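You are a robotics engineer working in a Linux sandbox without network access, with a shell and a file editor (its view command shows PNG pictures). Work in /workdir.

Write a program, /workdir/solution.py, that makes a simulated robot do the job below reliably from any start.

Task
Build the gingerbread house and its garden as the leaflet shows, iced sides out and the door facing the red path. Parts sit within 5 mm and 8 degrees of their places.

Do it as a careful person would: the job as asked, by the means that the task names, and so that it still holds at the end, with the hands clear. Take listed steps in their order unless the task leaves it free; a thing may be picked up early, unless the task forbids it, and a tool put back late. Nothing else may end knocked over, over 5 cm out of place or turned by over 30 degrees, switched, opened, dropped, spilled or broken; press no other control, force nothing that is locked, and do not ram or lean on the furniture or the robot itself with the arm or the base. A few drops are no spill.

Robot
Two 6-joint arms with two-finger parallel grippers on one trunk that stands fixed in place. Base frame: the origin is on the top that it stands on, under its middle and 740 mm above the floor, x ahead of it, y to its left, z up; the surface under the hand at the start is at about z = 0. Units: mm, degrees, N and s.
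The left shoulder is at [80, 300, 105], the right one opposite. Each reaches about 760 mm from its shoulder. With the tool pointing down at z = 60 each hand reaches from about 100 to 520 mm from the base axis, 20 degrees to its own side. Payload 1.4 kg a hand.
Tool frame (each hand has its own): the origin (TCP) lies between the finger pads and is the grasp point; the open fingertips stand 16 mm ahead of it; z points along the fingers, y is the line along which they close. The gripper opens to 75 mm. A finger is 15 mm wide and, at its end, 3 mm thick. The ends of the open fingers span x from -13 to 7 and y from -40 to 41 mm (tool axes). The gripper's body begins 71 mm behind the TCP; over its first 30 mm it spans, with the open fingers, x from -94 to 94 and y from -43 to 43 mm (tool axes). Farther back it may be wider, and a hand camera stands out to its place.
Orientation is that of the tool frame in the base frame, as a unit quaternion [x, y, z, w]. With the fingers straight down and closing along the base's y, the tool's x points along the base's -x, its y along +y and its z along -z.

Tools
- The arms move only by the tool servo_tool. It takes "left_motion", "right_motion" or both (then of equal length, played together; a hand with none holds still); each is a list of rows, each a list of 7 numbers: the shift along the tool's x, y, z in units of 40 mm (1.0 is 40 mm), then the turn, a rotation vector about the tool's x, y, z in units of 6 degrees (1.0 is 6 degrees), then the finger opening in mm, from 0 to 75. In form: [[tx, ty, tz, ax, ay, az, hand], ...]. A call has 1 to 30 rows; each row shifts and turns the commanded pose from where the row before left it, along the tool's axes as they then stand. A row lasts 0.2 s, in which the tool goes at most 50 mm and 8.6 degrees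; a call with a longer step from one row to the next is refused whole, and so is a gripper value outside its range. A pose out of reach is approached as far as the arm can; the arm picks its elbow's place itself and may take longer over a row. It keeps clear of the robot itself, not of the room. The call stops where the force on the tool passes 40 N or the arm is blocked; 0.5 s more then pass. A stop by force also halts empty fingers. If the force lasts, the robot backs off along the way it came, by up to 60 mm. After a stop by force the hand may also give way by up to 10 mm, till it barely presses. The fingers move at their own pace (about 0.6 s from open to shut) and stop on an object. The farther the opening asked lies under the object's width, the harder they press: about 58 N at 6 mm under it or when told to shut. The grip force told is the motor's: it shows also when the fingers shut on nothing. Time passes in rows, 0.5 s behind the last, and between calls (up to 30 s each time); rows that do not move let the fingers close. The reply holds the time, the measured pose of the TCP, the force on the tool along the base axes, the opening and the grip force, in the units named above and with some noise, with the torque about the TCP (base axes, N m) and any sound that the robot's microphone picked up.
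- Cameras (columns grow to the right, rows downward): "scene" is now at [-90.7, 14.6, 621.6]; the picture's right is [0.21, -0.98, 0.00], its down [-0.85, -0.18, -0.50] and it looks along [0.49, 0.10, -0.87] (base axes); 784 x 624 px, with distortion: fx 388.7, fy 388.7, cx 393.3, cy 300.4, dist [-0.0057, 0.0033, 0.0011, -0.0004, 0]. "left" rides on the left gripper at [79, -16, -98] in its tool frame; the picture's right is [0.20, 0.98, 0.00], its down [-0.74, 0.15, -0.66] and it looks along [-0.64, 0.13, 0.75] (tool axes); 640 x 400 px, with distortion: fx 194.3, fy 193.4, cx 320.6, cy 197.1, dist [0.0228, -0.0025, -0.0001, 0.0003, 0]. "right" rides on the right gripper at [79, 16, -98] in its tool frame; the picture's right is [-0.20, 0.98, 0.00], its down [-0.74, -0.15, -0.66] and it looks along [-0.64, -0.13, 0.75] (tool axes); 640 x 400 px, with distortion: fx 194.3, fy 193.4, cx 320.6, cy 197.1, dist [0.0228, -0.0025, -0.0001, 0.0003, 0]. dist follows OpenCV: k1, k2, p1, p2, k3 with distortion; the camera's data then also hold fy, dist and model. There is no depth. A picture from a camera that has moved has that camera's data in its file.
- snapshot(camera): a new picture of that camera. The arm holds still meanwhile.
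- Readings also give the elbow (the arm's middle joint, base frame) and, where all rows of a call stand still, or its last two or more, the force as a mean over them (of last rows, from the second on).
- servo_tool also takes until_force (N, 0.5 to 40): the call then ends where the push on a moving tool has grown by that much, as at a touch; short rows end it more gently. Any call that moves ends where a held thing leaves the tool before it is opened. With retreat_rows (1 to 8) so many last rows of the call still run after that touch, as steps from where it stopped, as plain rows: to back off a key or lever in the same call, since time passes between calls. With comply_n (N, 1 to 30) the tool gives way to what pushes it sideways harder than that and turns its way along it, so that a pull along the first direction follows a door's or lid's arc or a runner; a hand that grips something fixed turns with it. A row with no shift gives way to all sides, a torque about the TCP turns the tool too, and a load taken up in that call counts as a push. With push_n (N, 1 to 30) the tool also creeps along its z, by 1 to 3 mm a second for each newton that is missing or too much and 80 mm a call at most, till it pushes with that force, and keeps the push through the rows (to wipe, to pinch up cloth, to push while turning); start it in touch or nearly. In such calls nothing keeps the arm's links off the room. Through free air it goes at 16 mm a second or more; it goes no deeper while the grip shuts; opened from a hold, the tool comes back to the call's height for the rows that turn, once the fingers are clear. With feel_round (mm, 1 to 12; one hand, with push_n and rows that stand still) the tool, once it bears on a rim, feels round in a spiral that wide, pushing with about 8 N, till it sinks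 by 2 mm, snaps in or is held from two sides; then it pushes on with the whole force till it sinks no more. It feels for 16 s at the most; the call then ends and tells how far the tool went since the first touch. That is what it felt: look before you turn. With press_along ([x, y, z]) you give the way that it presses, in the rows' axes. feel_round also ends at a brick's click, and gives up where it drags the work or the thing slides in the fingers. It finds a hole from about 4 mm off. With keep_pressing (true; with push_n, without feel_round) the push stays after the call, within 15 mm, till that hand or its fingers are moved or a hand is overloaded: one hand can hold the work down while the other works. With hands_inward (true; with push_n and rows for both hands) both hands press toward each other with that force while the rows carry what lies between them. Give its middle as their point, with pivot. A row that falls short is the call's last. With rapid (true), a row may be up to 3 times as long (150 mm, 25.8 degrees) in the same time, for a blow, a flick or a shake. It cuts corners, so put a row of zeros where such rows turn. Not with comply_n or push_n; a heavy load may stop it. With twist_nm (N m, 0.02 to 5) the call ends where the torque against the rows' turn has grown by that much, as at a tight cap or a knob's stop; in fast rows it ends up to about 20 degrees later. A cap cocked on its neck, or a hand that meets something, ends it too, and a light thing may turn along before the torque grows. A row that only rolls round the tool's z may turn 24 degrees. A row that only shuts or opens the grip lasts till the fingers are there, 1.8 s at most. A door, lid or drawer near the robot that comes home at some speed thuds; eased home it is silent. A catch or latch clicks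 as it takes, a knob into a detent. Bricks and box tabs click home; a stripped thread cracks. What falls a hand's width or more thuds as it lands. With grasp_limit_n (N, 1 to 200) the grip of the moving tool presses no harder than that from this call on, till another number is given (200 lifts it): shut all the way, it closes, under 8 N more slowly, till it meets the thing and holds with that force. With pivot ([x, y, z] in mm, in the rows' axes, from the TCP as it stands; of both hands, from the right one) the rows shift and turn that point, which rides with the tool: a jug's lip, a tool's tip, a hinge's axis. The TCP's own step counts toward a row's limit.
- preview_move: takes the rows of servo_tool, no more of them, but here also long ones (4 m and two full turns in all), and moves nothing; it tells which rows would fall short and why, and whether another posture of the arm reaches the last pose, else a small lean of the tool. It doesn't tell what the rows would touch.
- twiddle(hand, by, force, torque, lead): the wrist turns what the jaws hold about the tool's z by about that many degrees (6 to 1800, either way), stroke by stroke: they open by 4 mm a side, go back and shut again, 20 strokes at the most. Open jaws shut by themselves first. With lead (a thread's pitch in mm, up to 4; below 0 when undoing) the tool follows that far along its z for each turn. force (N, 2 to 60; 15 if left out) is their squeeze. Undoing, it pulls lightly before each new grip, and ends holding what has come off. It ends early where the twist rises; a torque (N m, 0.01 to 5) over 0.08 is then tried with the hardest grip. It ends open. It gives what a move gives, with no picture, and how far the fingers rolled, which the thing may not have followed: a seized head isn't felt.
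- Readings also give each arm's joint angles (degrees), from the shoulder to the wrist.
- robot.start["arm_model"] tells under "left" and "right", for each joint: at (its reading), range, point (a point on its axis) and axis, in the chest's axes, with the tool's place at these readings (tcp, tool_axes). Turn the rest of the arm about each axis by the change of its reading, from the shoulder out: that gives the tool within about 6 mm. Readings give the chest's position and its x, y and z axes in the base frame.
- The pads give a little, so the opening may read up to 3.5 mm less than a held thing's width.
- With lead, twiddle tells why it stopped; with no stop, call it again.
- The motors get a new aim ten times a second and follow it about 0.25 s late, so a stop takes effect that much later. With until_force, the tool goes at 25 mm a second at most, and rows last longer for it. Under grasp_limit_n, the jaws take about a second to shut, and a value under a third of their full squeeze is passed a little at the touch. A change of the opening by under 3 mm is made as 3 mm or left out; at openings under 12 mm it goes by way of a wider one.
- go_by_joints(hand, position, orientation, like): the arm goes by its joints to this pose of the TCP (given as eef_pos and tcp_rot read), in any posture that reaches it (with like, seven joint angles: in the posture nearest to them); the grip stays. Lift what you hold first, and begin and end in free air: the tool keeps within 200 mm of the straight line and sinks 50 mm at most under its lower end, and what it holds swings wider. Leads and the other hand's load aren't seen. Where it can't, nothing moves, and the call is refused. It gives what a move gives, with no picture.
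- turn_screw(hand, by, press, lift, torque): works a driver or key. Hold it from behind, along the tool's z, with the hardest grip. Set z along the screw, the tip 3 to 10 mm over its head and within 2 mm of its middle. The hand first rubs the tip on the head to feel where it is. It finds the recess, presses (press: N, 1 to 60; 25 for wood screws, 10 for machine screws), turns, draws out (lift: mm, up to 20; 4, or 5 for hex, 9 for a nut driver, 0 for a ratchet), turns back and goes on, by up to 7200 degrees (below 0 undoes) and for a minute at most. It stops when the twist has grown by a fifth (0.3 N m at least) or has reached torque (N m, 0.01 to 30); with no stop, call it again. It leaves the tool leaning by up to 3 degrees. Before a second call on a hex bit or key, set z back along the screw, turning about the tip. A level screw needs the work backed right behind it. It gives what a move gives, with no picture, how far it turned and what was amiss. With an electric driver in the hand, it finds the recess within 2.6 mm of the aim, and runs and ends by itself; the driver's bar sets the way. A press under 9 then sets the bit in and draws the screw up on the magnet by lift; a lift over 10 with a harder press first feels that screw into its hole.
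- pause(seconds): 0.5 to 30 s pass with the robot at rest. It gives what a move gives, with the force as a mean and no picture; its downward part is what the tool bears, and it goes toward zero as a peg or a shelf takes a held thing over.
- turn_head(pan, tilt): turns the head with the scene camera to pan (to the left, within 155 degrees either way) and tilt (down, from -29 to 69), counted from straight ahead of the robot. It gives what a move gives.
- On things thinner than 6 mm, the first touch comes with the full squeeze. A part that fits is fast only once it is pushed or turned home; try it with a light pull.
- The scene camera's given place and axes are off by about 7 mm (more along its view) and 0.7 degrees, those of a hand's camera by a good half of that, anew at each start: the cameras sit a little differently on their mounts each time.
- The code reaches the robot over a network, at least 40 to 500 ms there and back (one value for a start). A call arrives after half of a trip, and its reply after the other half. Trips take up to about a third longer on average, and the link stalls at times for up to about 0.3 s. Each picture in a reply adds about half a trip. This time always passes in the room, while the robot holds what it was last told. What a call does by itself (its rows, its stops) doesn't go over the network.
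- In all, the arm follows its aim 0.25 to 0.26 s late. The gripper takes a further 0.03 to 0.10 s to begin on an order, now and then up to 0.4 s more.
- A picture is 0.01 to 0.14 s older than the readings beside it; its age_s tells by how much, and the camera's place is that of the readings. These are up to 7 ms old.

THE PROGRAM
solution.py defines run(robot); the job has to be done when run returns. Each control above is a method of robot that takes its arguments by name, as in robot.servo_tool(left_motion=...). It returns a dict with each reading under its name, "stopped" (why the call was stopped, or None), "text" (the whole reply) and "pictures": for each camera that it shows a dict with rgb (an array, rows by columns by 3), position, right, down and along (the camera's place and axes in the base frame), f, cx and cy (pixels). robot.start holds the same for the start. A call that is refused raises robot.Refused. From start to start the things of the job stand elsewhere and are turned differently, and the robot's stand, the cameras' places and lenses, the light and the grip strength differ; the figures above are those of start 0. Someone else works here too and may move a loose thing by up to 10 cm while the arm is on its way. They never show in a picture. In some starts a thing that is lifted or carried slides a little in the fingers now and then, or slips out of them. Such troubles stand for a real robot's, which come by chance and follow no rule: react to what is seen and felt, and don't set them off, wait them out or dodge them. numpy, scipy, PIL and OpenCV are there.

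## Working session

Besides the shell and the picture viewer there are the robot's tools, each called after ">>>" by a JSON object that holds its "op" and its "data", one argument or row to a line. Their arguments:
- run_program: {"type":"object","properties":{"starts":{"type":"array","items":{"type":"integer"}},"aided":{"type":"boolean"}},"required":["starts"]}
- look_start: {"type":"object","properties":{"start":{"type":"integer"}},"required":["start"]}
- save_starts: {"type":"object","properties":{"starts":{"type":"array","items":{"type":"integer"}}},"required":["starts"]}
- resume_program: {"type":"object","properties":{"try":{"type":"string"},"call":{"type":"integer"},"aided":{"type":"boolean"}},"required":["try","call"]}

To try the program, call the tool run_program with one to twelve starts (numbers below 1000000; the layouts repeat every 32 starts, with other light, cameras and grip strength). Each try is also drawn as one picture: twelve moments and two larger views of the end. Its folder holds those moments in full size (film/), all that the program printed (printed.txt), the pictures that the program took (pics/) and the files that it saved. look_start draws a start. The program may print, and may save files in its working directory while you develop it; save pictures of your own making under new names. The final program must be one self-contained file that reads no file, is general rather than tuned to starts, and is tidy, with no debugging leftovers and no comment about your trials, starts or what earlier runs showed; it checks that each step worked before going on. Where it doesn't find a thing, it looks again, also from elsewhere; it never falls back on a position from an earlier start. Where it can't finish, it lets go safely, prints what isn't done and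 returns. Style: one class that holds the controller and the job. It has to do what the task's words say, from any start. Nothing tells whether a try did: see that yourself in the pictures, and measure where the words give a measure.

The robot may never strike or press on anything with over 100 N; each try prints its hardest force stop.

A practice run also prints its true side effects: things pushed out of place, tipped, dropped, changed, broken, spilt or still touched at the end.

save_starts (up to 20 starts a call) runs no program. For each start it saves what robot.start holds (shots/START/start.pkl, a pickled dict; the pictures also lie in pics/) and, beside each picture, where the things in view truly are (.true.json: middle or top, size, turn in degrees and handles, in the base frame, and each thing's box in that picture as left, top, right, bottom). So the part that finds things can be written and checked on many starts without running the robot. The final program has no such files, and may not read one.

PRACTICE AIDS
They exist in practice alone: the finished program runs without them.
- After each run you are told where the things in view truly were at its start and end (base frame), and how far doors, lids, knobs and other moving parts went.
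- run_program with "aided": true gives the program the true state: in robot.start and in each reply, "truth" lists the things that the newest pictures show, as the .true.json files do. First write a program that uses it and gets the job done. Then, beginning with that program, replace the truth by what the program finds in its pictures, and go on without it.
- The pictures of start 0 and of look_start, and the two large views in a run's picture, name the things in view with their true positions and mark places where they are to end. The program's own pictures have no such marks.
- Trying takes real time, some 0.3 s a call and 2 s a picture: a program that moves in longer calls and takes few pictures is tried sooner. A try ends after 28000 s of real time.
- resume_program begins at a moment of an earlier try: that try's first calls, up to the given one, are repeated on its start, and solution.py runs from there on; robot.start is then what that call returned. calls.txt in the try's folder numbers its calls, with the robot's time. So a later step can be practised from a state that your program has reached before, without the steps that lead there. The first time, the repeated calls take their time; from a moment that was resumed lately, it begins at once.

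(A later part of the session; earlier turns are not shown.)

```bash
cd /workdir; cat src/1_*.py src/2_*.py
```

```text
"""Builds the gingerbread house and its garden.

Every thing has a shape, and one Kalman filter holds the poses of all things together with the errors of the
arms and cameras. Pictures feed it by fitting the shapes' edges. Units: mm and degrees; twists are in radians.
"""
import contextlib
import functools
import itertools
from types import SimpleNamespace as Record

import cv2
import numpy as np
from scipy.sparse.csgraph import dijkstra
from scipy.spatial.distance import cdist
from scipy.spatial.transform import Rotation

UP = np.array([0.0, 0.0, 1.0])
DEGREE = np.pi / 180


# ---------------------------------------------------------------- poses (4 x 4 matrices, or stacks of them)

def spin(axis, degrees):
    angle = np.radians(np.asarray(degrees, float))
    i, j = {"x": (1, 2), "y": (2, 0), "z": (0, 1)}[axis]
    pose = np.zeros(angle.shape + (4, 4)) + np.eye(4)
    pose[..., i, i] = pose[..., j, j] = np.cos(angle)
    pose[..., j, i], pose[..., i, j] = np.sin(angle), -np.sin(angle)
    return pose


def shift(x, y, z):
    offset = np.stack(np.broadcast_arrays(x, y, z), -1)
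    pose = np.zeros(offset.shape[:-1] + (4, 4)) + np.eye(4)
    pose[..., :3, 3] = offset
    return pose


def inverse(pose):
    return np.linalg.inv(pose)


def apply(pose, points):
    return points @ np.swapaxes(pose[..., :3, :3], -1, -2) + pose[..., None, :3, 3]


def from_twist(twist):
    pose = shift(*twist[:3])
    pose[:3, :3] = Rotation.from_rotvec(twist[3:]).as_matrix()
    return pose


def to_twist(pose):
    return np.r_[pose[:3, 3], Rotation.from_matrix(pose[:3, :3]).as_rotvec()]


def adjoint(pose):
    matrix = np.kron(np.eye(2), pose[:3, :3])
    matrix[:3, 3:] = np.cross(pose[:3, 3], pose[:3, :3].T).T
    return matrix


def length(vectors):
    return np.linalg.norm(vectors, axis=-1)


def unit(vectors):
    return vectors / (length(vectors)[..., None] + 1e-12)


def dot(a, b):
    return (a * b).sum(-1)


def spread(mm, degrees):
    """The covariance of a twist with these standard deviations."""
    return np.diag(np.r_[np.broadcast_to(mm, 3), np.broadcast_to(degrees, 3) * DEGREE] ** 2)


def turned(covariance, pose):
    """A twist's covariance in the axes of a frame that has this pose."""
    mapping = adjoint(inverse(pose))
    return mapping @ covariance @ mapping.T


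def mismatch(a, b):
    """Distance and angle between two poses."""
    twist = to_twist(inverse(a) @ b)
    return length(twist[:3]), length(twist[3:]) / DEGREE


def aligned(vector):
    """The least rotation that takes z to the vector."""
    axis = np.cross(UP, vector)
    angle = np.arctan2(length(axis), vector[2])
    return from_twist(np.r_[0, 0, 0, unit(axis + [1e-9, 0, 0]) * angle])


# ---------------------------------------------------------------- the arms

SIDES = {"left": 1, "right": -1}
UPPER_ARM, FOREARM, ELBOW_BEND, WRIST, TOOL_OFFSET, TOOL_LENGTH = 264.0, 252.3, 13.77, 74.0, 44.06, 166.3
JOINT_LOW = np.array([-148.0, -88, 2, -88, -88, -118])
JOINT_HIGH = np.array([148.0, 118, 175, 88, 88, 118])
JOINT_REACH = np.array([7.5, 8, 6.5, 4.5, 3.5, 2.2])  # about how far a degree moves the hand
JOINT_AXES = (2, 1, 1, 1, 0, 2)
CAMERA_MOUNTS = {"left": from_twist(np.r_[78.0, -16.7, -98.1, np.radians([-34.35, -27.97, 74.73])]),
                 "right": from_twist(np.r_[78.0, 16.7, -98.1, np.radians([-29.47, -36.26, 96.87])])}
POINT_DOWN = spin("y", 180)


def link_frames(side, joints):
    """The frames of the six links and of the tool."""
    pan, shoulder, elbow, pitch, yaw, roll = np.moveaxis(joints, -1, 0)
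    steps = (shift(60, 300 * side, 105) @ spin("z", pan), shift(20, 0, 0) @ spin("y", shoulder),
             shift(0, 0, UPPER_ARM) @ spin("y", elbow - ELBOW_BEND),
             shift(0, 0, FOREARM) @ spin("y", pitch + ELBOW_BEND),
             shift(0, 0, WRIST) @ spin("x", yaw), spin("z", roll), shift(TOOL_OFFSET, 0, TOOL_LENGTH))
    return list(itertools.accumulate(steps, np.matmul))


def tool_pose(side, joints):
    return link_frames(side, joints)[-1]


def solve_joints(side, pose):
    """Joint angles for tool poses; out of reach the elbow comes out straighter than it can be."""
    wrist = pose[..., :3, :] @ [-TOOL_OFFSET, 0, -TOOL_LENGTH, 1] - [60, 300 * side, 105]
    pan = np.degrees(np.arctan2(wrist[..., 1], wrist[..., 0]))
    hand = spin("z", -pan) @ pose
    lean = np.degrees(np.arctan2(hand[..., 0, 2], hand[..., 2, 2])) % 360
    yaw = -np.degrees(np.arcsin(np.clip(hand[..., 1, 2], -1, 1)))
    roll = np.degrees(np.arctan2(hand[..., 1, 0], hand[..., 1, 1]))
    out = length(wrist[..., :2]) - 20 - WRIST * np.sin(lean * DEGREE)
    up = wrist[..., 2] - WRIST * np.cos(lean * DEGREE)
    cosine = (out ** 2 + up ** 2 - UPPER_ARM ** 2 - FOREARM ** 2) / (2 * UPPER_ARM * FOREARM)
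    bend = np.arccos(np.clip(cosine, -1, 1))
    shoulder = np.degrees(np.arctan2(out, up) - np.arctan2(FOREARM * np.sin(bend), UPPER_ARM + FOREARM * np.cos(bend)))
    elbow = np.degrees(bend) + ELBOW_BEND
    return np.stack([pan, shoulder, elbow, lean - shoulder - elbow, yaw, roll], -1)


def joint_room(joints):
    """Degrees to the nearest joint limit, counting a nearly straight elbow as one."""
    room = np.minimum(joints - JOINT_LOW, JOINT_HIGH - joints).min(-1)
    return np.minimum(room, joints[..., 2] - ELBOW_BEND - 12)


def joint_twists(side, joints):
    """The twist of the tool in the base frame for one degree of each joint (6 x 6)."""
    frames = link_frames(side, joints)
    axes = np.array([frame[:3, k] for frame, k in zip(frames, JOINT_AXES)]) * DEGREE
    return np.c_[np.cross([frame[:3, 3] for frame in frames[:6]], axes), axes].T


def gravity_torques(side, joints):
    frames = link_frames(side, joints)
    masses = ((1, 1.5, (0, 0, 132)), (2, 1.0, (0, 0, 126)), (3, 0.45, (0, 0, 37)), (4, 0.4, (0, 0, 0)),
              (5, 0.7, (9, 0, 71)))
    torques = np.zeros(6)
    for link, mass, centre in masses:
        for j in range(link + 1):
            lever = (frames[link] @ np.r_[centre, 1])[:3] - frames[j][:3, 3]
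            torques[j] -= 0.00981 * mass * np.cross(lever, UP) @ frames[j][:3, JOINT_AXES[j]]
    return torques


def read_joints(hand, reply):
    """Joint angles from a reply, refined by the more finely given tool position."""
    side, given = SIDES[hand], reply[hand + "_joint angles"]
    joints = np.array([-side * given[0], given[1], given[3], given[4], -side * (given[5] - 90), -side * given[6]])
    position = tool_pose(side, joints)[:3, 3]
    slope = (adjoint(shift(*-position)) @ joint_twists(side, joints))[:3]
    return joints + slope.T @ np.linalg.solve(slope @ slope.T + 4 * np.eye(3), reply[hand + "_eef_pos"] - position)


# Cross-sections of a finger: z, rear x, inner and outer distance from the pad's plane. Its front lies at x = 6.8.
FINGER = np.array([[16, -4.6, 0, 2.5], [4, -15.9, 0, 4.85], [-10.5, -29.9, 1, 7.4], [-30, -47.3, 2.3, 15.4],
                   [-48, -81, 5.6, 23.3], [-66, -94, 5.6, 24.8]])
FINGER_FRONT = 6.8


def finger_balls():
    """Balls (x, y from the pad's plane, z, radius) that fill one finger."""
    balls = []
    for z in (14.7, 11, 6.5, 1, -5.5, -13, -22, -33, -46, -58):
        rear, outer = (np.interp(-z, -FINGER[:, 0], FINGER[:, k]) for k in (1, 3))
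        radius = outer / 2
        count = int((FINGER_FRONT - rear - 2 * radius) / max(1.2 * radius, 4.5)) + 2
        balls += [(x, radius, z, radius) for x in np.linspace(rear + radius, FINGER_FRONT - radius, count)]
    return np.array(balls)


def body_balls(side):
    """Balls (x, y, z, radius) that fill the gripper's housing, its motor and its camera."""
    balls = [(x, y, -78, 7) for x in np.linspace(-87, 4, 9) for y in np.linspace(-36, 36, 7)]
    balls += [(x, y, -65, 7) for x in np.linspace(-87, 4, 9) for y in (-29, 29)]
    balls += [(3, y, -65, 7) for y in np.linspace(-20, 20, 5)]
    balls += [(x, y, -94, 12) for x in (-80, -4) for y in (-24, -8, 8, 24)]
    balls += [(-TOOL_OFFSET, 0, z, 34) for z in (-105, -125, -145, -166)]
    balls += [(x, -16 * side, -114, 14) for x in (5, 25, 45, 65)]
    balls += [(86, -16 * side + y, -107, 19) for y in (-6, 6)]
    return np.array(balls, float)


FINGER_BALLS = finger_balls()
BODY_BALLS = {side: body_balls(side) for side in (1, -1)}
LINK_BALLS = ((1, np.array([[0.0, 0, z, 42] for z in np.linspace(40, 230, 6)] + [[0, 0, UPPER_ARM, 55]])),
              (2, np.array([[x, 0.0, z, 42] for x, z in zip(np.linspace(-45, -5, 6), np.linspace(40, 215, 6))])),
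              (3, np.array([[0.0, 0, z, 44] for z in (0, 37, 74)])))
# The room that the robot keeps for a hand when it guards against meeting itself.
HAND_BOUNDS = np.array([[x, s * y, z, radius] for s in (1, -1) for x, y, z, radius in
                        ((-5, 28, 5, 26), (0, 42, -50, 30), (-72, 40, -64, 36), (-44, 0, -125, 42), (82, 10, -112, 26))], float)
POLE_BALLS = np.array([[-0.25 * z, 0, z, 34] for z in range(0, 330, 40)] + [[0, 0, -10, 54]])
BASE_BALLS = np.array([[x, 300 * side + y, -6.0, 12] for side in (1, -1) for x in (35, 55, 75, 88)
                       for y in range(-90, 91, 15)] + [[60, 300 * side, z, 54] for side in (1, -1) for z in (35, 90)])


def hand_balls(side, opening):
    finger = FINGER_BALLS + [0, opening / 2, 0, 0]
    return np.vstack([finger, finger * [1, -1, 1, 1], BODY_BALLS[side]])


def carried(pose, balls):
    centres = apply(pose, balls[:, :3])
    return np.concatenate([centres, np.broadcast_to(balls[:, 3:], centres.shape[:-1] + (1,))], -1)


def link_balls(side, joints):
    frames = link_frames(side, joints)
    return np.concatenate([carried(frames[link], balls) for link, balls in LINK_BALLS], -2)


def fold_gap(side, joints, balls):
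    """The least gap between the upper arm and these balls, which ride on the tool."""
    frames = link_frames(side, joints)
    centres = apply(inverse(frames[1]) @ frames[-1], balls[:, :3])
    return (length(centres - np.clip(centres, 0, UPPER_ARM) * UP) - 40 - balls[:, 3]).min(-1)


# ---------------------------------------------------------------- shapes

# An edge sample shows: only in silhouette; also as a fold; always as a step of colour; as a white line;
# or only in silhouette, on a round face.
OUTLINE, FOLD, MARK, LINE, ROUND = range(5)
EDGE = np.dtype([("point", float, 3), ("along", float, 3), ("face", float, 3), ("flank", float, 3),
                 ("out", float, 3), ("kind", int), ("colour", int), ("step", float)])
# Weights on log red, green and blue whose sum is higher inside a thing of that colour than around it.
CONTRASTS = {"white": (0, 0, 0.6), "black": (-0.25, -0.25, -0.25), "wood": (0.3, 0.3, 0.3), "ginger": (2, -2, 0),
             "green": (-1, 1, 0), "red": (1, -1, 0), "orange": (1.6, -0.9, -0.5), "yellow": (-0.6, 1.5, -0.8),
             "purple": (0, -0.8, 0.8), "pink": (0, -1, 1.2)}
CONTRAST_WEIGHTS = np.array(list(CONTRASTS.values()))
UPRIGHT = spin("x", 90)
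CELL, RIM = 0.5, 16.0


def edge_samples(point, along, face, flank, kind, colour, step, out=None):
    edges = np.zeros(len(point), EDGE)
    edges["point"], edges["along"], edges["face"], edges["flank"] = point, along, face, flank
    edges["out"] = unit(edges["face"] + edges["flank"]) if out is None else out
    edges["kind"], edges["colour"], edges["step"] = kind, list(CONTRASTS).index(colour), step
    return edges


def moved_edges(pose, edges):
    edges = edges.copy()
    edges["point"] = apply(pose, edges["point"])
    for name in ("along", "face", "flank", "out"):
        edges[name] = edges[name] @ pose[:3, :3].T
    return edges


def trace(line, step, closed=True):
    """Points along a flat polyline, with their directions and right-hand normals."""
    line = np.c_[np.asarray(line, float), np.zeros(len(line))]
    points, directions = [], []
    for a, b in zip(line, np.roll(line, -1, 0) if closed else line[1:]):
        count = max(1, round(length(b - a) / step))
        points.append(a + np.outer((np.arange(count) + 0.5) / count, b - a))
        directions.append(np.tile(unit(b - a), (count, 1)))
    return np.vstack(points), np.vstack(directions), np.cross(np.vstack(directions), UP)


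def box(x, y, width, height, radius=0):
    signs = np.array([(1, 1), (-1, 1), (-1, -1), (1, -1)])
    centres = [x, y] + signs * [width / 2 - radius, height / 2 - radius]
    if not radius:
        return centres
    return np.vstack([arc(*centre, radius, 90 * k, 90 * k + 90, 5) for k, centre in enumerate(centres)])


def arc(x, y, radius, start=0, end=345, count=24):
    angles = np.radians(np.linspace(start, end, count))
    return np.c_[x + radius * np.cos(angles), y + radius * np.sin(angles)]


def mirrored(half):
    """The whole outline from its right half, given from the bottom up."""
    half = np.asarray(half, float)
    return np.vstack([half, (half * [-1, 1])[::-1][half[::-1, 0] > 0]])


def distance_field(outline, holes=()):
    corner = outline.min(0) - RIM
    size = np.ceil((outline.max(0) + RIM - corner) / CELL).astype(int)
    mask = np.zeros(size[::-1], np.uint8)
    for value, line in [(1, outline)] + [(0, hole) for hole in holes]:
        cv2.fillPoly(mask, [np.round((line - corner) / CELL * 16).astype(np.int32)], value, shift=4)
    inside, outside = (cv2.distanceTransform(m, cv2.DIST_L2, 5) for m in (mask, 1 - mask))
    return corner, (outside - np.maximum(inside - 1, 0)) * CELL


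def prism(outline, low, high, colour, holes=(), bevel=0.0, step=2.0):
    """An outline drawn out along z. With a bevel, the holes' upper rims are chamfered and dark inside."""
    outline, edges = np.asarray(outline, float), []
    for line in [outline] + ([] if bevel else [hole[::-1] for hole in holes]):
        points, along, out = trace(line, step)
        edges += [edge_samples(points + UP * z, along, UP * sign, out, FOLD, colour, step)
                  for z, sign in ((high, 1), (low, -1))]
        corners = np.c_[line, np.zeros(len(line))]
        after = np.cross(unit(np.roll(corners, -1, 0) - corners), UP)
        before = np.roll(after, 1, 0)
        sharp = np.cross(before, after)[:, 2] > 0.5
        count = max(2, round((high - low) / step))
        edges += [edge_samples(corners[sharp] + UP * z, UP, before[sharp], after[sharp], FOLD, colour, step)
                  for z in np.linspace(low + 1.2, high - 1.2, count)]
    for hole in holes if bevel else ():
        points, along, out = trace(hole[::-1], step)
        slope = unit(out + UP)
        edges += [edge_samples(points + UP * high - out * bevel, along, UP, slope, OUTLINE, colour, step),
                  edge_samples(points + UP * (high - bevel), along, slope, out, MARK, colour, step, out)]
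    corner, field = distance_field(outline, holes)
    return [Record(frame=np.eye(4), corner=corner, field=field, span=(low, high))], np.concatenate(edges)


def lathe(profile, colour):
    """A profile of (radius, z), given from the bottom up, turned about z."""
    profile = np.asarray(profile, float)
    points, along, out = trace(profile, 2.0, closed=False)
    normals = np.cross(unit(np.diff(np.c_[profile, np.zeros(len(profile))], axis=0)), UP)
    rims = np.c_[profile, np.zeros(len(profile))][1:-1]
    kinds = np.where(dot(normals[:-1], normals[1:]) < 0.8, FOLD, ROUND)
    side = edge_samples(points, along, out @ spin("y", 7.5)[:3, :3], out @ spin("y", -7.5)[:3, :3], ROUND, colour, 2.0)
    rings = edge_samples(rims, UP, normals[:-1], normals[1:], kinds, colour, rims[:, 0] * 15 * DEGREE)
    edges = [moved_edges(spin("z", angle) @ UPRIGHT, np.concatenate([side, rings])) for angle in range(0, 360, 15)]
    corner, field = distance_field(mirrored(profile))
    return [Record(frame=np.eye(4), corner=corner, field=field, span=None)], np.concatenate(edges)


def icing(lines, z):
    """White lines on the face at z, which looks away from z = 0."""
    traces = [trace(line, 2.5, closed=False) for line in lines]
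    face = UP * np.sign(z)
    return [], np.concatenate([edge_samples(p + UP * z, t, face, face, LINE, "white", 2.5, n) for p, t, n in traces])


def shape(*pieces, frame=np.eye(4)):
    """Joins pieces (solids, edges), all moved by frame."""
    solids = [Record(**{**vars(solid), "frame": solid.frame @ inverse(frame)}) for piece in pieces for solid in piece[0]]
    edges = moved_edges(frame, np.concatenate([piece[1] for piece in pieces]))
    body = edges["point"][edges["kind"] != LINE]
    hull = body[np.sort(np.unique(np.round(body / 6), axis=0, return_index=True)[1])]
    return Record(solids=solids, edges=edges, hull=hull, low=body.min(0), high=body.max(0))


def surface_distance(form, points):
    """Signed distance of points, given in the shape's frame, from its surface."""
    nearest = np.full(points.shape[:-1], np.inf)
    for solid in form.solids:
        local = apply(solid.frame, points)
        flat = local[..., :2] if solid.span else np.stack([length(local[..., :2]), local[..., 2]], -1)
        cells = (flat - solid.corner) / CELL
        inner = np.clip(cells, 0, np.array(solid.field.shape[::-1]) - 1)
        index = (inner + 0.5).astype(int)
        distance = solid.field[index[..., 1], index[..., 0]] + length(cells - inner) * CELL
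        if solid.span:
            beyond = np.maximum(solid.span[0] - local[..., 2], local[..., 2] - solid.span[1])
            distance = np.where((distance > 0) & (beyond > 0), np.hypot(distance, beyond), np.maximum(distance, beyond))
        nearest = np.minimum(nearest, distance)
    return nearest


def blocks_sight(form, eye, points, depth):
    """Which points the shape hides from the eye (all in its frame); the sight line has to run that deep in it."""
    rays = eye - points
    reach = length(rays)
    rays = rays / reach[:, None] + 1e-9
    ends = (np.stack([form.low - 1, form.high + 1])[:, None] - points) / rays
    enter, leave = np.maximum(ends.min(0).max(1), 1.8), np.minimum(ends.max(0).min(1), reach)
    crossing = np.flatnonzero(enter < leave)
    hidden = np.zeros(len(points), bool)
    if len(crossing):
        ranges = np.linspace(enter[crossing], leave[crossing], 14)
        hidden[crossing] = surface_distance(form, points[crossing] + ranges[..., None] * rays[crossing]).min(0) < -depth
    return hidden


def window(x, z, size):
    h = size / 2
    return [[(x + k, z - h), (x + k, z + h)] for k in (-h, 0, h)] + [[(x - h, z + k), (x + h, z + k)] for k in (-h, 0, h)]


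def plate(half, colour, lines=(), both_sides=True):
    """A biscuit standing in the x-z plane with its shoulders at z = 0; its iced side looks along -y."""
    iced = [icing(lines, z) for z in ((3.3, -3.3) if both_sides else (3.3,)) if len(lines)]
    return shape(prism(mirrored(half), -3, 3, colour), *iced, frame=UPRIGHT)


def jaw_shape(opening):
    """The edges of both fingers' front halves, in the tool frame."""
    z, rear, inner, outer = FINGER[:5].T
    front = np.full(5, FINGER_FRONT)
    corners = [np.c_[x, y + opening / 2, z] for x, y in ((rear, inner), (front, inner), (front, outer), (rear, outer))]
    edges = []
    for k in range(4):
        ring = [corner[k:k + 2] for corner in corners]
        normals = [unit(np.cross(b[0] - a[0], a[0] - a[1])) for a, b in zip(ring, ring[1:] + ring[:1])]
        for j in range(3):
            points = np.linspace(*ring[j], 11)[1:-1]
            edges.append(edge_samples(points, unit(points[1] - points[0]), normals[j - 1], normals[j], OUTLINE, "black", 2))
    tip = np.linspace(corners[1][0], corners[2][0], 5)[1:-1]
    edges = np.concatenate(edges + [edge_samples(tip, (0, 1, 0), UP, (1, 0, 0), FOLD, "black", 2)])
    return shape(([], edges), ([], moved_edges(np.diag([1.0, -1, 1, 1]), edges)))


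TAB, PEG = 11.0, 11.0
BOARD_TOP, TRAY_TOP = 18.0, 16.0
RIDGE, PEG_FROM_RIDGE = 115.0, 47.0
GABLE_X, WALL_X, WALL_Y, FRONT_X = (88.9, -30.0), 29.45, 51.7, -88.9
TREE_X, TREE_Y, FENCE_Y = -50.7, 106.5, 52.4
LOLLIPOP_HOLES = {"orange": (76.5, 108.0), "red": (21.7, 108.1)}
GUMDROP_HOLES = {"green": (84.0, -110.1), "purple": (44.1, -110.1), "yellow": (4.2, -110.1)}
BALL, LOLLIPOP_TIP, GUMDROP_HALF = 12.5, 55.5, 14.5


def board_shape():
    slots = [box(x, 0, 7.6, 72) for x in GABLE_X] + [box(FRONT_X, 0, 7.6, 22)]
    for s in (1, -1):
        slots += [box(WALL_X, s * WALL_Y, 62, 7.6), box(TREE_X, s * TREE_Y, 7.6, 26), box(FRONT_X, s * FENCE_Y, 7.6, 36)]
    slots += [arc(x, y, 3.6, 0, 330, 12) for x, y in LOLLIPOP_HOLES.values()]
    slots += [arc(x, y, 9.5) for x, y in GUMDROP_HOLES.values()]
    solids, edges = prism(box(0, 0, 211, 275, 15), -BOARD_TOP, 0, "white", slots, bevel=1.0, step=2.5)
    rim = np.maximum(np.abs(edges["point"][:, 0]) - 100, np.abs(edges["point"][:, 1]) - 130) > 0
    edges["kind"][rim], edges["step"][rim] = OUTLINE, 0.8
    stripes = [trace(box(x, 0, 9, 18), 3) for x in (-46, -60, -74)]
    path = np.concatenate([edge_samples(p, t, UP, UP, MARK, "red", 3, n) for p, t, n in stripes])
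    return shape((solids, edges), ([], path))


def gable_shape(windows, door):
    peg = [(8.3, 0), (8.3, 7), (6, PEG), (-6, PEG), (-8.3, 7), (-8.3, 0)]
    peg = [(0.7071 * (PEG_FROM_RIDGE + a + b), RIDGE - 0.7071 * (PEG_FROM_RIDGE + a - b)) for a, b in peg]
    half = [(35, -TAB), (35, 0), (55, 0), (55, RIDGE - 55), *peg, (0, RIDGE)]
    eaves = [(x - 9.3 * k, z + 9.3 * k) for k in range(5) for x, z in ((46.3, 59.0), (41.6, 59.8))] + [(0, 105)]
    lines = [line for spot in windows for line in window(*spot)] + [mirrored(eaves)]
    if door:
        lines.append([(15.5, 3), *arc(0, 28.3, 15.5, 0, 180, 7), (-15.5, 3)])
    return plate(half, "ginger", lines, both_sides=False)


def roof_shape():
    """Lies in the x-y plane with its long side along y, and its knob's foot at the origin."""
    y = np.linspace(-72, 72, 61)
    waves = [np.c_[s * (x + 2.9 * np.cos(y * 2 * np.pi / 19.3)), y] for x in (18.8, 36) for s in (1, -1)]
    return shape(prism(box(0, 0, 94, 158, 5), -6, 0, "ginger", [box(0, s * 59.5, 18, 9) for s in (1, -1)], step=3),
                 lathe([(0, -1), (11, -1), (11, 17.5), (10.2, 18.6), (0, 18.6)], "pink"), icing(waves, 0.3))


def lollipop_shape(colour):
    """Stands along z, with the middle of its ball at the origin."""
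    return shape(lathe(arc(0, 0, BALL, -90, 90, 13).clip([0, -99]), colour),
                 lathe([(0, -LOLLIPOP_TIP), (3.1, -LOLLIPOP_TIP), (3.1, -BALL), (0, -BALL)], "white"))


def gumdrop_shape(colour):
    return shape(lathe([(0, -14.5), (8, -14.5), (9, -13.5), (9, 5.2), (8.5, 9.3), (7, 12.6), (4.7, 14.1), (0, 14.5)], colour))


def pair(line):
    return [line, np.multiply(line, (-1, 1))]


def boughs(*spots):
    return [[(x - 4.5, z + 1.3), (x, z - 1.3), (x + 4.5, z + 1.3)] for x, z in spots]


SHAPES = {
    "board": board_shape(),
    "tray": shape(prism(box(0, 0, 300, 256, 10), -TRAY_TOP, 0, "wood", step=8)),
    "wall": plate([(30, -TAB), (30, 0), (55.5, 0), (55.5, 59)], "ginger",
                  window(25.2, 28.9, 23) + window(-25.2, 28.9, 23) + [[(5.3 * k, 8.2 - 3.4 * (k % 2)) for k in range(-9, 10)]],
                  both_sides=False),
    "back gable": gable_shape([(0, 38.6, 32.8)], door=False),
    "front gable": gable_shape([(0, 71, 17.4), (34.3, 30.8, 17.4), (-34.3, 30.8, 17.4)], door=True),
    "lower tree": plate([(12, -TAB), (12, 0), (28, 0), (28, 5), (19, 21.6), (22.3, 21.6), (13.3, 42), (16.3, 42),
                         (11, 58.3), (5.7, 58.3), (4.1, 54.5), (4.1, 30)], "green",
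                        boughs((12, 26.8), (-12, 26.8)) + pair([(22, 8.7), (12.3, 6.7), (6.5, 9.7)])),
    "upper tree": plate([(4.1, 30.8), (4.1, 3), (6, 0), (28, 0), (28, 6), (18.6, 22.3), (22.3, 22.3), (13.3, 42.7),
                         (16.5, 42.7), (7.8, 62.3), (10.3, 62.3), (0, 82)], "green",
                        boughs((12, 27), (-12, 27), (0, 66))),
    "fence": plate([(17, -TAB), (17, 0), (24, 0), (24, 26), (18, 34.3), (12, 26.5), (6, 34.3), (0, 26.5)], "ginger",
                   [[(x, 4), (x, 28.5)] for x in (-18, -6, 6, 18)] + [[(-22, 14), (22, 14)]]),
    "man": plate([(10, -TAB), (10, 0), (15.5, 0), (16, 5), (9.3, 19), (9.3, 24), (17.5, 23.5), (20, 28), (17, 33.5),
                  *arc(0, 44.5, 9.2, -50, 90, 8).clip([0, 0])], "ginger",
                 pair([(16, 24.5), (16, 31)]) + pair([(0, 39.6), (2.2, 39.8), (4.4, 42)])),
    "roof": roof_shape(),
    "leaflet": shape(prism([(0, 0), (300, 0), (300, 275), (158, 275)], -226, 226, "white", step=30), frame=UPRIGHT),
    "basket": shape(prism(box(0, 0, 280, 360), 0, 85, "white", step=30)),
    "cloths": shape(prism(box(0, 0, 260, 300), 0, 55, "white", step=30)),
    "candy stick": shape(lathe([(0, -75), (4.5, -75), (6, -73), (6, 73), (4.5, 75), (0, 75)], "white")),
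    **{colour + " lollipop": lollipop_shape(colour) for colour in LOLLIPOP_HOLES},
    **{colour + " gumdrop": gumdrop_shape(colour) for colour in GUMDROP_HOLES},
}

# What each tray holds, in the tray's frame.
STOCK = {
    "rack": [(form, shift(85, y, 0)) for form, y in (("front gable", 96), ("back gable", 32), ("wall", -32), ("wall", -96))],
    "tray": [("lower tree", shift(112, 96, 0)), ("lower tree", shift(112, 32, 0)), ("upper tree", shift(112, -32, -12)),
             ("upper tree", shift(112, -96, -12)), ("fence", shift(36, 96, 0)), ("fence", shift(36, 32, 0)),
             ("man", shift(36, -32, 0)), ("purple gumdrop", shift(-40, 32, 14.5)), ("green gumdrop", shift(-40, -32, 14.5)),
             ("candy stick", shift(-110, 0, 10) @ UPRIGHT)],
}
# What stands around the work, in the frame of the garden's tray.
SURROUNDINGS = {"leaflet": shift(168, 295, -TRAY_TOP), "basket": shift(40, -440, -TRAY_TOP),
                "cloths": shift(-235, -430, -TRAY_TOP)}


def group(members):
    """One shape from several (shape, pose)."""
    moved = [shape((form.solids, form.edges), frame=pose) for form, pose in members]
    return shape(*((form.solids, form.edges) for form in moved))
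```

```bash
cd /workdir; cat src/3_*.py src/4_*.py
```

```text
# ---------------------------------------------------------------- pictures

CHANNEL_MIX = np.array([[0.33, 0.33, 0.33], [1.3, -1.3, 0], [0, 0.5, -0.5]], np.float32)
OUTLINE_BIAS = 0.35  # pixels by which a whole outline may look too wide or too narrow
HAND_LENS = dict(focal=np.full(2, 194.0), centre=np.array([320, 200]), distortion=np.zeros(5), size=np.array([640, 400]))


def make_view(picture, camera):
    image = cv2.GaussianBlur(np.asarray(picture["rgb"], np.float32), (0, 0), 0.6)
    focal = np.array([picture["f"], picture.get("fy", picture["f"])])
    return Record(camera=camera, image=image, log=np.log(cv2.GaussianBlur(image, (0, 0), 0.6) + 12), maps={},
                  focal=focal, centre=np.array([picture["cx"], picture["cy"]]), size=np.array(image.shape[1::-1]),
                  distortion=np.asarray(picture.get("dist", np.zeros(5)), float))


def halved(view):
    """The view at half its resolution, for things that fill it."""
    if "half" not in view.maps:
        picture = dict(rgb=cv2.resize(view.image, None, fx=0.5, fy=0.5, interpolation=cv2.INTER_AREA), dist=view.distortion,
                       **dict(zip(("f", "fy", "cx", "cy"), np.r_[view.focal, view.centre - 0.5] / 2)))
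        view.maps["half"] = make_view(picture, view.camera)
    return view.maps["half"]


def picture_pose(picture):
    pose = shift(*picture["position"])
    pose[:3, :3] = Rotation.from_matrix(np.transpose([picture[k] for k in ("right", "down", "along")])).as_matrix()
    return pose


def project(view, points):
    x, y = np.moveaxis(np.clip(points[..., :2] / np.maximum(points[..., 2:], 1e-3), -2.4, 2.4), -1, 0)
    k1, k2, p1, p2, k3 = view.distortion
    r = x * x + y * y
    gain = 1 + r * (k1 + r * (k2 + r * k3))
    bent = [x * gain + 2 * p1 * x * y + p2 * (r + 2 * x * x), y * gain + p1 * (r + 2 * y * y) + 2 * p2 * x * y]
    return np.stack(bent, -1) * view.focal + view.centre


def sight_lines(view, pixels):
    matrix = np.array([[view.focal[0], 0, view.centre[0]], [0, view.focal[1], view.centre[1]], [0, 0, 1]])
    flat = cv2.undistortPoints(np.asarray(pixels, float).reshape(-1, 1, 2), matrix, view.distortion).reshape(-1, 2)
    return np.c_[flat, np.ones(len(flat))]


def in_picture(view, points, border=5):
    pixels = project(view, points)
    inside = (pixels > border) & (pixels < view.size - 1 - border)
    return inside.all(-1) & (points[..., 2] > 25)


def sample(image, pixels):
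    return cv2.remap(image, pixels.astype(np.float32), None, cv2.INTER_LINEAR, borderMode=cv2.BORDER_REPLICATE)


def linearise(view, pose, edges):
    """Pixels of edge samples, their outward normals, their pixels per mm, and the pixels' slopes by the twist."""
    points = apply(pose, edges["point"])
    pixels = project(view, points)
    slopes = np.stack([project(view, points + 0.1 * axis) - pixels for axis in pose[:3, :3].T], -1) / 0.1
    along, out = (np.einsum("nij,nj->ni", slopes, edges[name]) for name in ("along", "out"))
    normals = unit(along[:, ::-1] * [1, -1])
    normals *= np.where(dot(normals, out) < 0, -1, 1)[:, None]
    return pixels, normals, length(along), np.concatenate([slopes, np.cross(edges["point"][:, None], slopes)], -1)


def facing_edges(view, pose, edges, most):
    """The edge samples that a camera could see, spread evenly over the picture; silhouettes become OUTLINE."""
    sight = inverse(pose)[:3, 3] - edges["point"]
    scale = view.focal[0] / length(sight)
    sight = unit(sight)
    face, flank, kind = dot(edges["face"], sight), dot(edges["flank"], sight), edges["kind"]
    silhouette = (face > 0) != (flank > 0)
    shows = np.select([kind == MARK, kind == LINE, kind == FOLD],
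                      [face > 0.02, face * scale > 0.3, silhouette | (np.minimum(face, flank) * scale > 0.45)], silhouette)
    shows &= in_picture(view, apply(pose, edges["point"]))
    edges, sight, silhouette = edges[shows], sight[shows], silhouette[shows]
    smooth = edges["kind"] == ROUND
    edges["along"][smooth] = unit(np.cross(edges["out"][smooth], sight[smooth]))
    edges["kind"][silhouette | (edges["kind"] == MARK)] = OUTLINE
    share = np.minimum(linearise(view, pose, edges)[2] * edges["step"] / 2.5, 1)
    share *= min(1, most / (share.sum() + 1))
    return edges[np.diff(np.floor(np.cumsum(share)), prepend=0) > 0]


def gradient(image):
    return np.stack([cv2.Sobel(image, -1, 1, 0), cv2.Sobel(image, -1, 0, 1)], -1) / 8


def response_map(view, key, blur):
    """Two channels per pixel: a colour's unit gradient, the doubled direction of any edge, or white lines."""
    if (key, blur) not in view.maps:
        if blur:
            response = cv2.GaussianBlur(response_map(view, key, 0), (0, 0), blur)
        elif key == "line":
            ridge = cv2.morphologyEx(view.log[..., 2].copy(), cv2.MORPH_TOPHAT, np.ones((7, 7), np.uint8))
            ridge = 1.3 * ridge ** 2 / (ridge ** 2 + 0.1) - 0.15
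            response = np.dstack([ridge, ridge])
        elif key == "any":
            gx, gy = np.moveaxis(gradient(view.log @ CHANNEL_MIX.T), -1, 0)
            xx, yy, xy = dot(gx, gx), dot(gy, gy), dot(gx, gy)
            response = np.dstack([xx - yy, 2 * xy]) / (xx + yy + 0.05 ** 2)[..., None]
        else:
            slope = gradient(view.log @ CONTRAST_WEIGHTS[key].astype(np.float32))
            response = slope / np.sqrt(dot(slope, slope) + 0.07 ** 2)[..., None]
        view.maps[key, blur] = response
    return view.maps[key, blur]


def edge_score(view, edges, normals, pixels, blur):
    """The mean response at the pixels (guesses x samples x 2) for each guess."""
    kind = edges["kind"]
    doubled = np.c_[normals[:, 0] ** 2 - normals[:, 1] ** 2, 2 * normals[:, 0] * normals[:, 1]]
    groups = [("any", kind != LINE, 0.45 * doubled), ("line", kind == LINE, np.full_like(normals, 0.5))]
    groups += [(c, (kind == OUTLINE) & (edges["colour"] == c), -0.7 * normals) for c in np.unique(edges["colour"])]
    score = np.zeros(len(pixels))
    for key, chosen, weights in groups:
        if chosen.any():
            values = sample(response_map(view, key, blur), pixels[:, chosen])
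            score += values.reshape(len(pixels), -1) @ weights[chosen].ravel().astype(np.float32)
    return score / len(edges)


def search_edges(view, pose, root, edges, random):
    """A coarse-to-fine random search for the best state; the twist is root @ state, the prior a unit Gaussian."""
    best, elite = np.zeros(6), np.zeros((1, 6))
    blur, first = None, True
    while blur != 0.7:
        pixels, normals, _, slopes = linearise(view, pose @ from_twist(root @ best), edges)
        slopes = slopes @ root
        _, gains, axes = np.linalg.svd(np.einsum("ni,nij->nj", normals, slopes), full_matrices=False)
        gains /= np.sqrt(len(edges))
        if blur is None:
            blur = next((b for b in (5.6, 2.8, 1.4) if gains[0] > 2.2 * b), 0.7)
        else:
            blur /= 2
        for reach in (2.0, 1.0):
            width = np.minimum(0.5, reach * blur / (gains + 1e-6)) / 2 if not first else np.full(6, 1.2)
            guesses = elite[random.integers(len(elite), size=1500 if first else 500)]
            guesses = np.vstack([elite, guesses + random.normal(size=guesses.shape) * width @ axes])
            moved = (guesses - best) @ slopes.reshape(-1, 6).T + pixels.ravel()
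            scores = edge_score(view, edges, normals, moved.reshape(len(guesses), -1, 2), blur)
            elite = guesses[np.argsort(0.004 * dot(guesses, guesses) / (0.3 + blur) - scores)[:12]]
            first = False
        best = elite[0]
    return best


def measure_edges(view, edges, pixels, normals, reach):
    """Offset along its normal and strength (0 to 1) of the likeliest edge near each sample."""
    steps = np.arange(-7, 7.1, 0.5)
    lines = pixels[:, None] + steps[:, None] * normals[:, None]
    profile = np.mean([sample(view.image, lines + k * (normals[:, ::-1] * [1, -1])[:, None]) for k in (-1, 0, 1)], 0)
    profile = profile / (profile[:, 9:-9].mean(1, keepdims=True) + 12)
    beside = {k: profile[:, 6 + k:len(steps) - 6 + k] for k in range(-6, 7)}
    slope = beside[1] - beside[-1]
    signed = -dot(slope, CONTRAST_WEIGHTS[edges["colour"]][:, None])
    unsigned = length(slope @ CHANNEL_MIX.T)
    outline = np.maximum(signed, 0) + 0.6 * unsigned * np.clip(1.6 + signed / (0.5 * unsigned + 0.02), 0.1, 1)
    ridge = sum(beside[0] + beside[1] / 2 + beside[-1] / 2 - beside[k] - beside[-k] for k in (3, 6))[..., 1:].mean(-1) / 7
    kind = edges["kind"][:, None]
    response = np.select([kind == OUTLINE, kind == LINE], [outline, np.maximum(ridge, 0)], 0.6 * unsigned)
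    before, here, after = response[:, :-2], response[:, 1:-1], response[:, 2:]
    offsets = steps[7:-7] + 0.25 * np.clip((after - before) / np.maximum(2 * here - before - after, 1e-6), -1, 1)
    strength = here ** 2 / (here ** 2 + 0.05 ** 2) * ((here >= before) & (here > after))
    choice = np.arange(len(edges)), np.argmax(strength * here ** 0.3 * np.exp(-0.5 * (offsets / reach) ** 2), 1)
    return offsets[choice], strength[choice]


def fit_edges(view, pose, root, visible, strains, random):
    """Fits a shape, seen at about this pose, to the picture; visible(pose) gives the edge samples in sight. The
    shape may be off by about each of the strains (3 x 3)."""
    edges = visible(pose)
    if len(edges) < 12:
        return None
    state = np.r_[search_edges(view, pose, root, edges[::len(edges) // 160 + 1], random), np.zeros(len(strains) + 1)]
    for step, reach in enumerate((2.0, 1.5, 1.2, 1.0, 1.0)):
        now = pose @ from_twist(root @ state[:6])
        if step in (0, 2):
            edges = visible(now)
            if len(edges) < 12:
                return None
        pixels, normals, _, slopes = linearise(view, now, edges)
        slopes = np.einsum("ni,nij->nj", normals, slopes)
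        faults = np.c_[OUTLINE_BIAS * (edges["kind"] == OUTLINE), dot(edges["point"] @ strains, slopes[:, :3]).T]
        offsets, strength = measure_edges(view, edges, pixels + normals * (faults @ state[6:, None]), normals, reach)
        share = np.where(edges["kind"] == FOLD, 0.5, 1.0)
        white, change = np.c_[slopes @ root, faults], 0 * state
        for _ in range(3):
            weights = share * strength / (1 + ((offsets - white @ change) / (0.6 * reach)) ** 2) ** 2
            weights *= min(1, 50 / len(edges)) / 0.4 ** 2
            change = np.linalg.solve(white.T * weights @ white + np.eye(len(state)), white.T @ (weights * offsets) - state)
        state = state + change
    hits = strength * np.exp(-0.5 * ((offsets - white @ change) / 0.7) ** 2)
    shared = slopes.T * weights @ faults
    information = slopes.T * weights @ slopes
    information -= shared @ np.linalg.solve(faults.T * weights @ faults + np.eye(len(strains) + 1), shared.T)
    return Record(twist=root @ state[:6], information=information, edges=edges, hits=hits, faults=state[6:],
                  quality=share @ hits / share.sum(), evidence=share @ (hits - 0.4) - 0.25 * state @ state)


# Log ratios of red to green and of green to blue, in white light.
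TINTS = {"yellow": (0.23, 1.15), "orange": (0.56, 0.84), "red": (1.08, 0.04), "pink": (0.43, -0.13),
         "green": (-0.6, 0.56), "purple": (0.56, -0.66), "ginger": (0.48, 0.38), "table": (0.3, 0.54),
         "knot": (0.36, 0.7), "tray": (0.24, 0.34), "white": (0, 0), "cream": (0.14, 0.14)}


def blobs(view, tint):
    """Middles and areas, in pixels, of the patches of that tint."""
    if "tints" not in view.maps:
        ratios = -np.diff(np.log(view.image / view.camera.white + 0.05), axis=-1)
        view.maps["tints"] = cdist(ratios.reshape(-1, 2) * [1.6, 1], np.array(list(TINTS.values())) * [1.6, 1]).argmin(1)
    mask = (view.maps["tints"] == list(TINTS).index(tint)).reshape(view.image.shape[:2]).astype(np.uint8)
    mask = cv2.morphologyEx(cv2.morphologyEx(mask, cv2.MORPH_OPEN, np.ones((2, 2))), cv2.MORPH_CLOSE, np.ones((5, 5)))
    _, _, stats, middles = cv2.connectedComponentsWithStats(mask)
    return middles[1:], stats[1:, cv2.CC_STAT_AREA]


def behind_balls(eye, points, balls):
    rays = points - eye
    centres = balls[:, :3] - eye
    nearest = np.clip(unit(rays) @ centres.T, 0, length(rays)[:, None] - 1)
    gaps = dot(centres, centres) - 2 * nearest * (unit(rays) @ centres.T) + nearest ** 2
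    return (gaps < (balls[:, 3] + 0.6) ** 2).any(1)


# ---------------------------------------------------------------- the parts: how they are held, lie and fit

FLIPS = spin("z", [0, 180])
SPINS = spin("z", np.arange(0, 360, 15))
END_OVER_END = spin("x", 180)
GRIP_FORCE = 15.0
HOLE_DEPTH = 11.0


def grasps(spot, turns, depth, width, pinch, cost=0.0):
    """Tool poses in the part's frame. The pads meet the part at the spot, that far along the tool's z, and bring
    the pinch points (given from the spot) into the middle between them."""
    return [Record(pose=shift(*spot) @ turn @ flip @ POINT_DOWN @ shift(1, 0, -depth), width=width, cost=cost,
                   pinch=np.add(spot, pinch)) for turn in turns for flip in FLIPS]


def tilts(low, high, step=10):
    return spin("y", np.arange(low, high + 1, step))


def kind(form, holds, turns, rests, tint, patch, mark=(0, 0, 0), feet=((0, 0, 0),)):
    """Turns leave the part looking the same. Rests are its poses on a flat top, below the mark, which is the middle
    of a patch (mm2) of that tint. Its seat bears it at the feet."""
    def fits(grasp):
        balls = carried(grasp.pose, hand_balls(1, grasp.width + 3))
        return (surface_distance(SHAPES[form], balls[:, :3]) > balls[:, 3]).all()
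    return Record(grasps=list(filter(fits, holds)), turns=turns, rests=rests, tint=tint, patch=patch,
                  mark=np.array(mark, float), feet=np.array(feet, float))


def plate_kind(form, heights, tint, patch, edgewise=()):
    """Is taken by its faces at these heights, or by its edges at some (height, width)."""
    faces, edges = [(10, 0, 0), (-10, 0, 0), (0, 0, 10)], [(0, 0, -6), (0, 0, 6)]
    holds = [grasp for rank, z in enumerate(heights) for grasp in
             grasps((0, 0, z), tilts(-60, 60, 5), 10.5 if form == "upper tree" else 8, 6, faces, rank / 2)]
    holds += [grasp for z, width in edgewise
              for grasp in grasps((0, 0, z), spin("z", 90) @ tilts(-60, 60, 5), 9, width, edges, 3)]
    middle = 0.55 * SHAPES[form].low[2] + 0.45 * SHAPES[form].high[2]
    rests = shift(0, 0, 3) @ spin("x", [90, -90]) @ shift(0, 0, -middle)
    return kind(form, holds, FLIPS[:1] if "wall" in form or "gable" in form else FLIPS, rests, tint, patch, (0, 0, middle))


def lollipop_kind(colour):
    holds = [grasp for slant in (0, 20, -20, 40, -40, 55, -55) for depth, cost in ((7.5, 0), (11, 2.5)) for grasp in
             grasps((0, 0, 0), spin("x", slant) @ tilts(0, 130), depth, 2 * BALL, [(0, 0, 0)], cost + abs(slant) / 20)]
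    holds += grasps((0, 0, -28), tilts(50, 130), 13, 6, [(0, 0, -5), (0, 0, 5)], 4)
    return kind(colour + " lollipop", holds, SPINS, [shift(0, 0, BALL) @ spin("y", 80.2)], colour, 480,
                feet=[(0, 0, HOLE_DEPTH - LOLLIPOP_TIP)])


def gumdrop_kind(colour):
    axis = [(0, 0, -5), (0, 0, 5)]
    holds = [grasp for z, depth, cost in ((3, 9, 0), (3, 11, 0.3), (5, 11.5, 0.8), (5, 13, 2))
             for grasp in grasps((0, 0, z), tilts(0, 130), depth, 18, axis, cost)]
    holds += grasps((0, 0, 0), [UPRIGHT], 11, 2 * GUMDROP_HALF, [(0, 0, 0)], 3)
    rests = [shift(0, 0, GUMDROP_HALF), shift(0, 0, 9) @ spin("y", 90)]
    return kind(colour + " gumdrop", holds, SPINS, rests, colour, 380)


def roof_kind():
    holds = [grasp for tilt, depth in ((0, 9), (15, 10), (-15, 10), (30, 11), (-30, 11))
             for grasp in grasps((0, 0, 11), SPINS[:12] @ spin("y", tilt), depth, 22, [(0, 0, -6), (0, 0, 6)], abs(tilt) / 30)]
    return kind("roof", holds, FLIPS, [shift(0, 0, 6)], "pink", 560, (0, 0, 10), [(0, 59.5, 0), (0, -59.5, 0)])


def stick_kind():
    holds = grasps((0, 0, 0), tilts(45, 135, 5), 12.5, 12, [(0, 0, -8), (0, 0, 8)])
    turns = np.concatenate([SPINS, END_OVER_END @ SPINS])
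    return kind("candy stick", holds, turns, [shift(0, 0, 6) @ spin("y", 90)], "red", 100, feet=[(0, 0, 50), (0, 0, -50)])


KINDS = {
    "wall": plate_kind("wall", (44,), "ginger", 6000),
    "back gable": plate_kind("back gable", (90, 76, 62), "ginger", 9000),
    "front gable": plate_kind("front gable", (90, 76, 62), "ginger", 8000),
    "lower tree": plate_kind("lower tree", (32, 44), "green", 2000),
    "upper tree": plate_kind("upper tree", (69,), "green", 2000),
    "fence": plate_kind("fence", (19,), "ginger", 1400, [(17, 48)]),
    "man": plate_kind("man", (30, 42), "ginger", 1400, [(44.5, 18.4), (28, 40)]),
    "roof": roof_kind(),
    "candy stick": stick_kind(),
    **{colour + " lollipop": lollipop_kind(colour) for colour in LOLLIPOP_HOLES},
    **{colour + " gumdrop": gumdrop_kind(colour) for colour in GUMDROP_HOLES},
}
LOOSE = ["roof", "roof", "red lollipop", "orange lollipop", "yellow gumdrop"]


def station(parent, pose, depth=0.0, way=UP, aside=(0, 0, 0), **more):
    """A place for a part. It comes out along the way, is free after that depth, and then also moves aside."""
    fields = dict(parent=parent, pose=pose, depth=depth, way=np.asarray(way, float), aside=np.asarray(aside, float),
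                  anchors=(), toll=0.0, part=None)
    return Record(**{**fields, **more})


def leaflet_seats(board):
    """The parts' places on the board, in the leaflet's order. Anchors are points on the parts that carry a seat."""
    seats = {}

    def add(name, form, pose, depth=TAB, **more):
        seats[name] = station(board, pose, depth, name=name, form=form, **more)

    for hand, side in SIDES.items():
        add(hand + " wall", "wall", shift(WALL_X, side * WALL_Y, 0) @ spin("z", 90 + 90 * side))
    for name, x, side in zip(("back gable", "front gable"), GABLE_X, (1, -1)):
        add(name, name, shift(x, 0, 0) @ spin("z", 90 * side), aside=(0.6 * side, 0, 0))
    for colour, (x, y) in LOLLIPOP_HOLES.items():
        add(colour + " lollipop", colour + " lollipop", shift(x, y, LOLLIPOP_TIP - HOLE_DEPTH), HOLE_DEPTH)
    for colour, (x, y) in GUMDROP_HOLES.items():
        add(colour + " gumdrop", colour + " gumdrop", shift(x, y, GUMDROP_HALF - HOLE_DEPTH), HOLE_DEPTH)
    gables = [seats["back gable"], seats["front gable"]]
    for hand, side in SIDES.items():
        slope = shift(WALL_X, 0, RIDGE) @ spin("x", -45 * side)
        add(hand + " roof panel", "roof", slope @ shift(0, side * PEG_FROM_RIDGE, 6) @ spin("z", 90), PEG,
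            way=slope[:3, 2], anchors=[(gable, (0, 0, 0.75 * RIDGE)) for gable in gables])
    add("candy stick", "candy stick", shift(WALL_X, 0, RIDGE + 8.5) @ spin("y", 90), 0,
        anchors=[(seats[hand + " roof panel"], (0, 0, 0)) for hand in SIDES])
    for hand, side in SIDES.items():
        add(hand + " lower tree half", "lower tree", shift(TREE_X, side * TREE_Y, 0) @ spin("z", 90))
    for hand, side in SIDES.items():
        add(hand + " upper tree half", "upper tree", shift(TREE_X, side * TREE_Y, 0), 58,
            anchors=[(seats[hand + " lower tree half"], (0, 0, 45))])
    for hand, side in SIDES.items():  # The fences go in leaning a little, so that the hand clears the roof.
        add(hand + " fence", "fence", shift(FRONT_X - 0.4, side * FENCE_Y, 0) @ spin("y", -3.5) @ spin("z", 90))
    add("gingerbread man", "man", shift(FRONT_X, 0, 0) @ spin("z", 90))
    return list(seats.values())


# Whose empty seats a part may stand in while it is taken anew; by default those of its own form.
LODGINGS = {"wall": ("wall", "back gable", "front gable"), "back gable": ("front gable",)}
```

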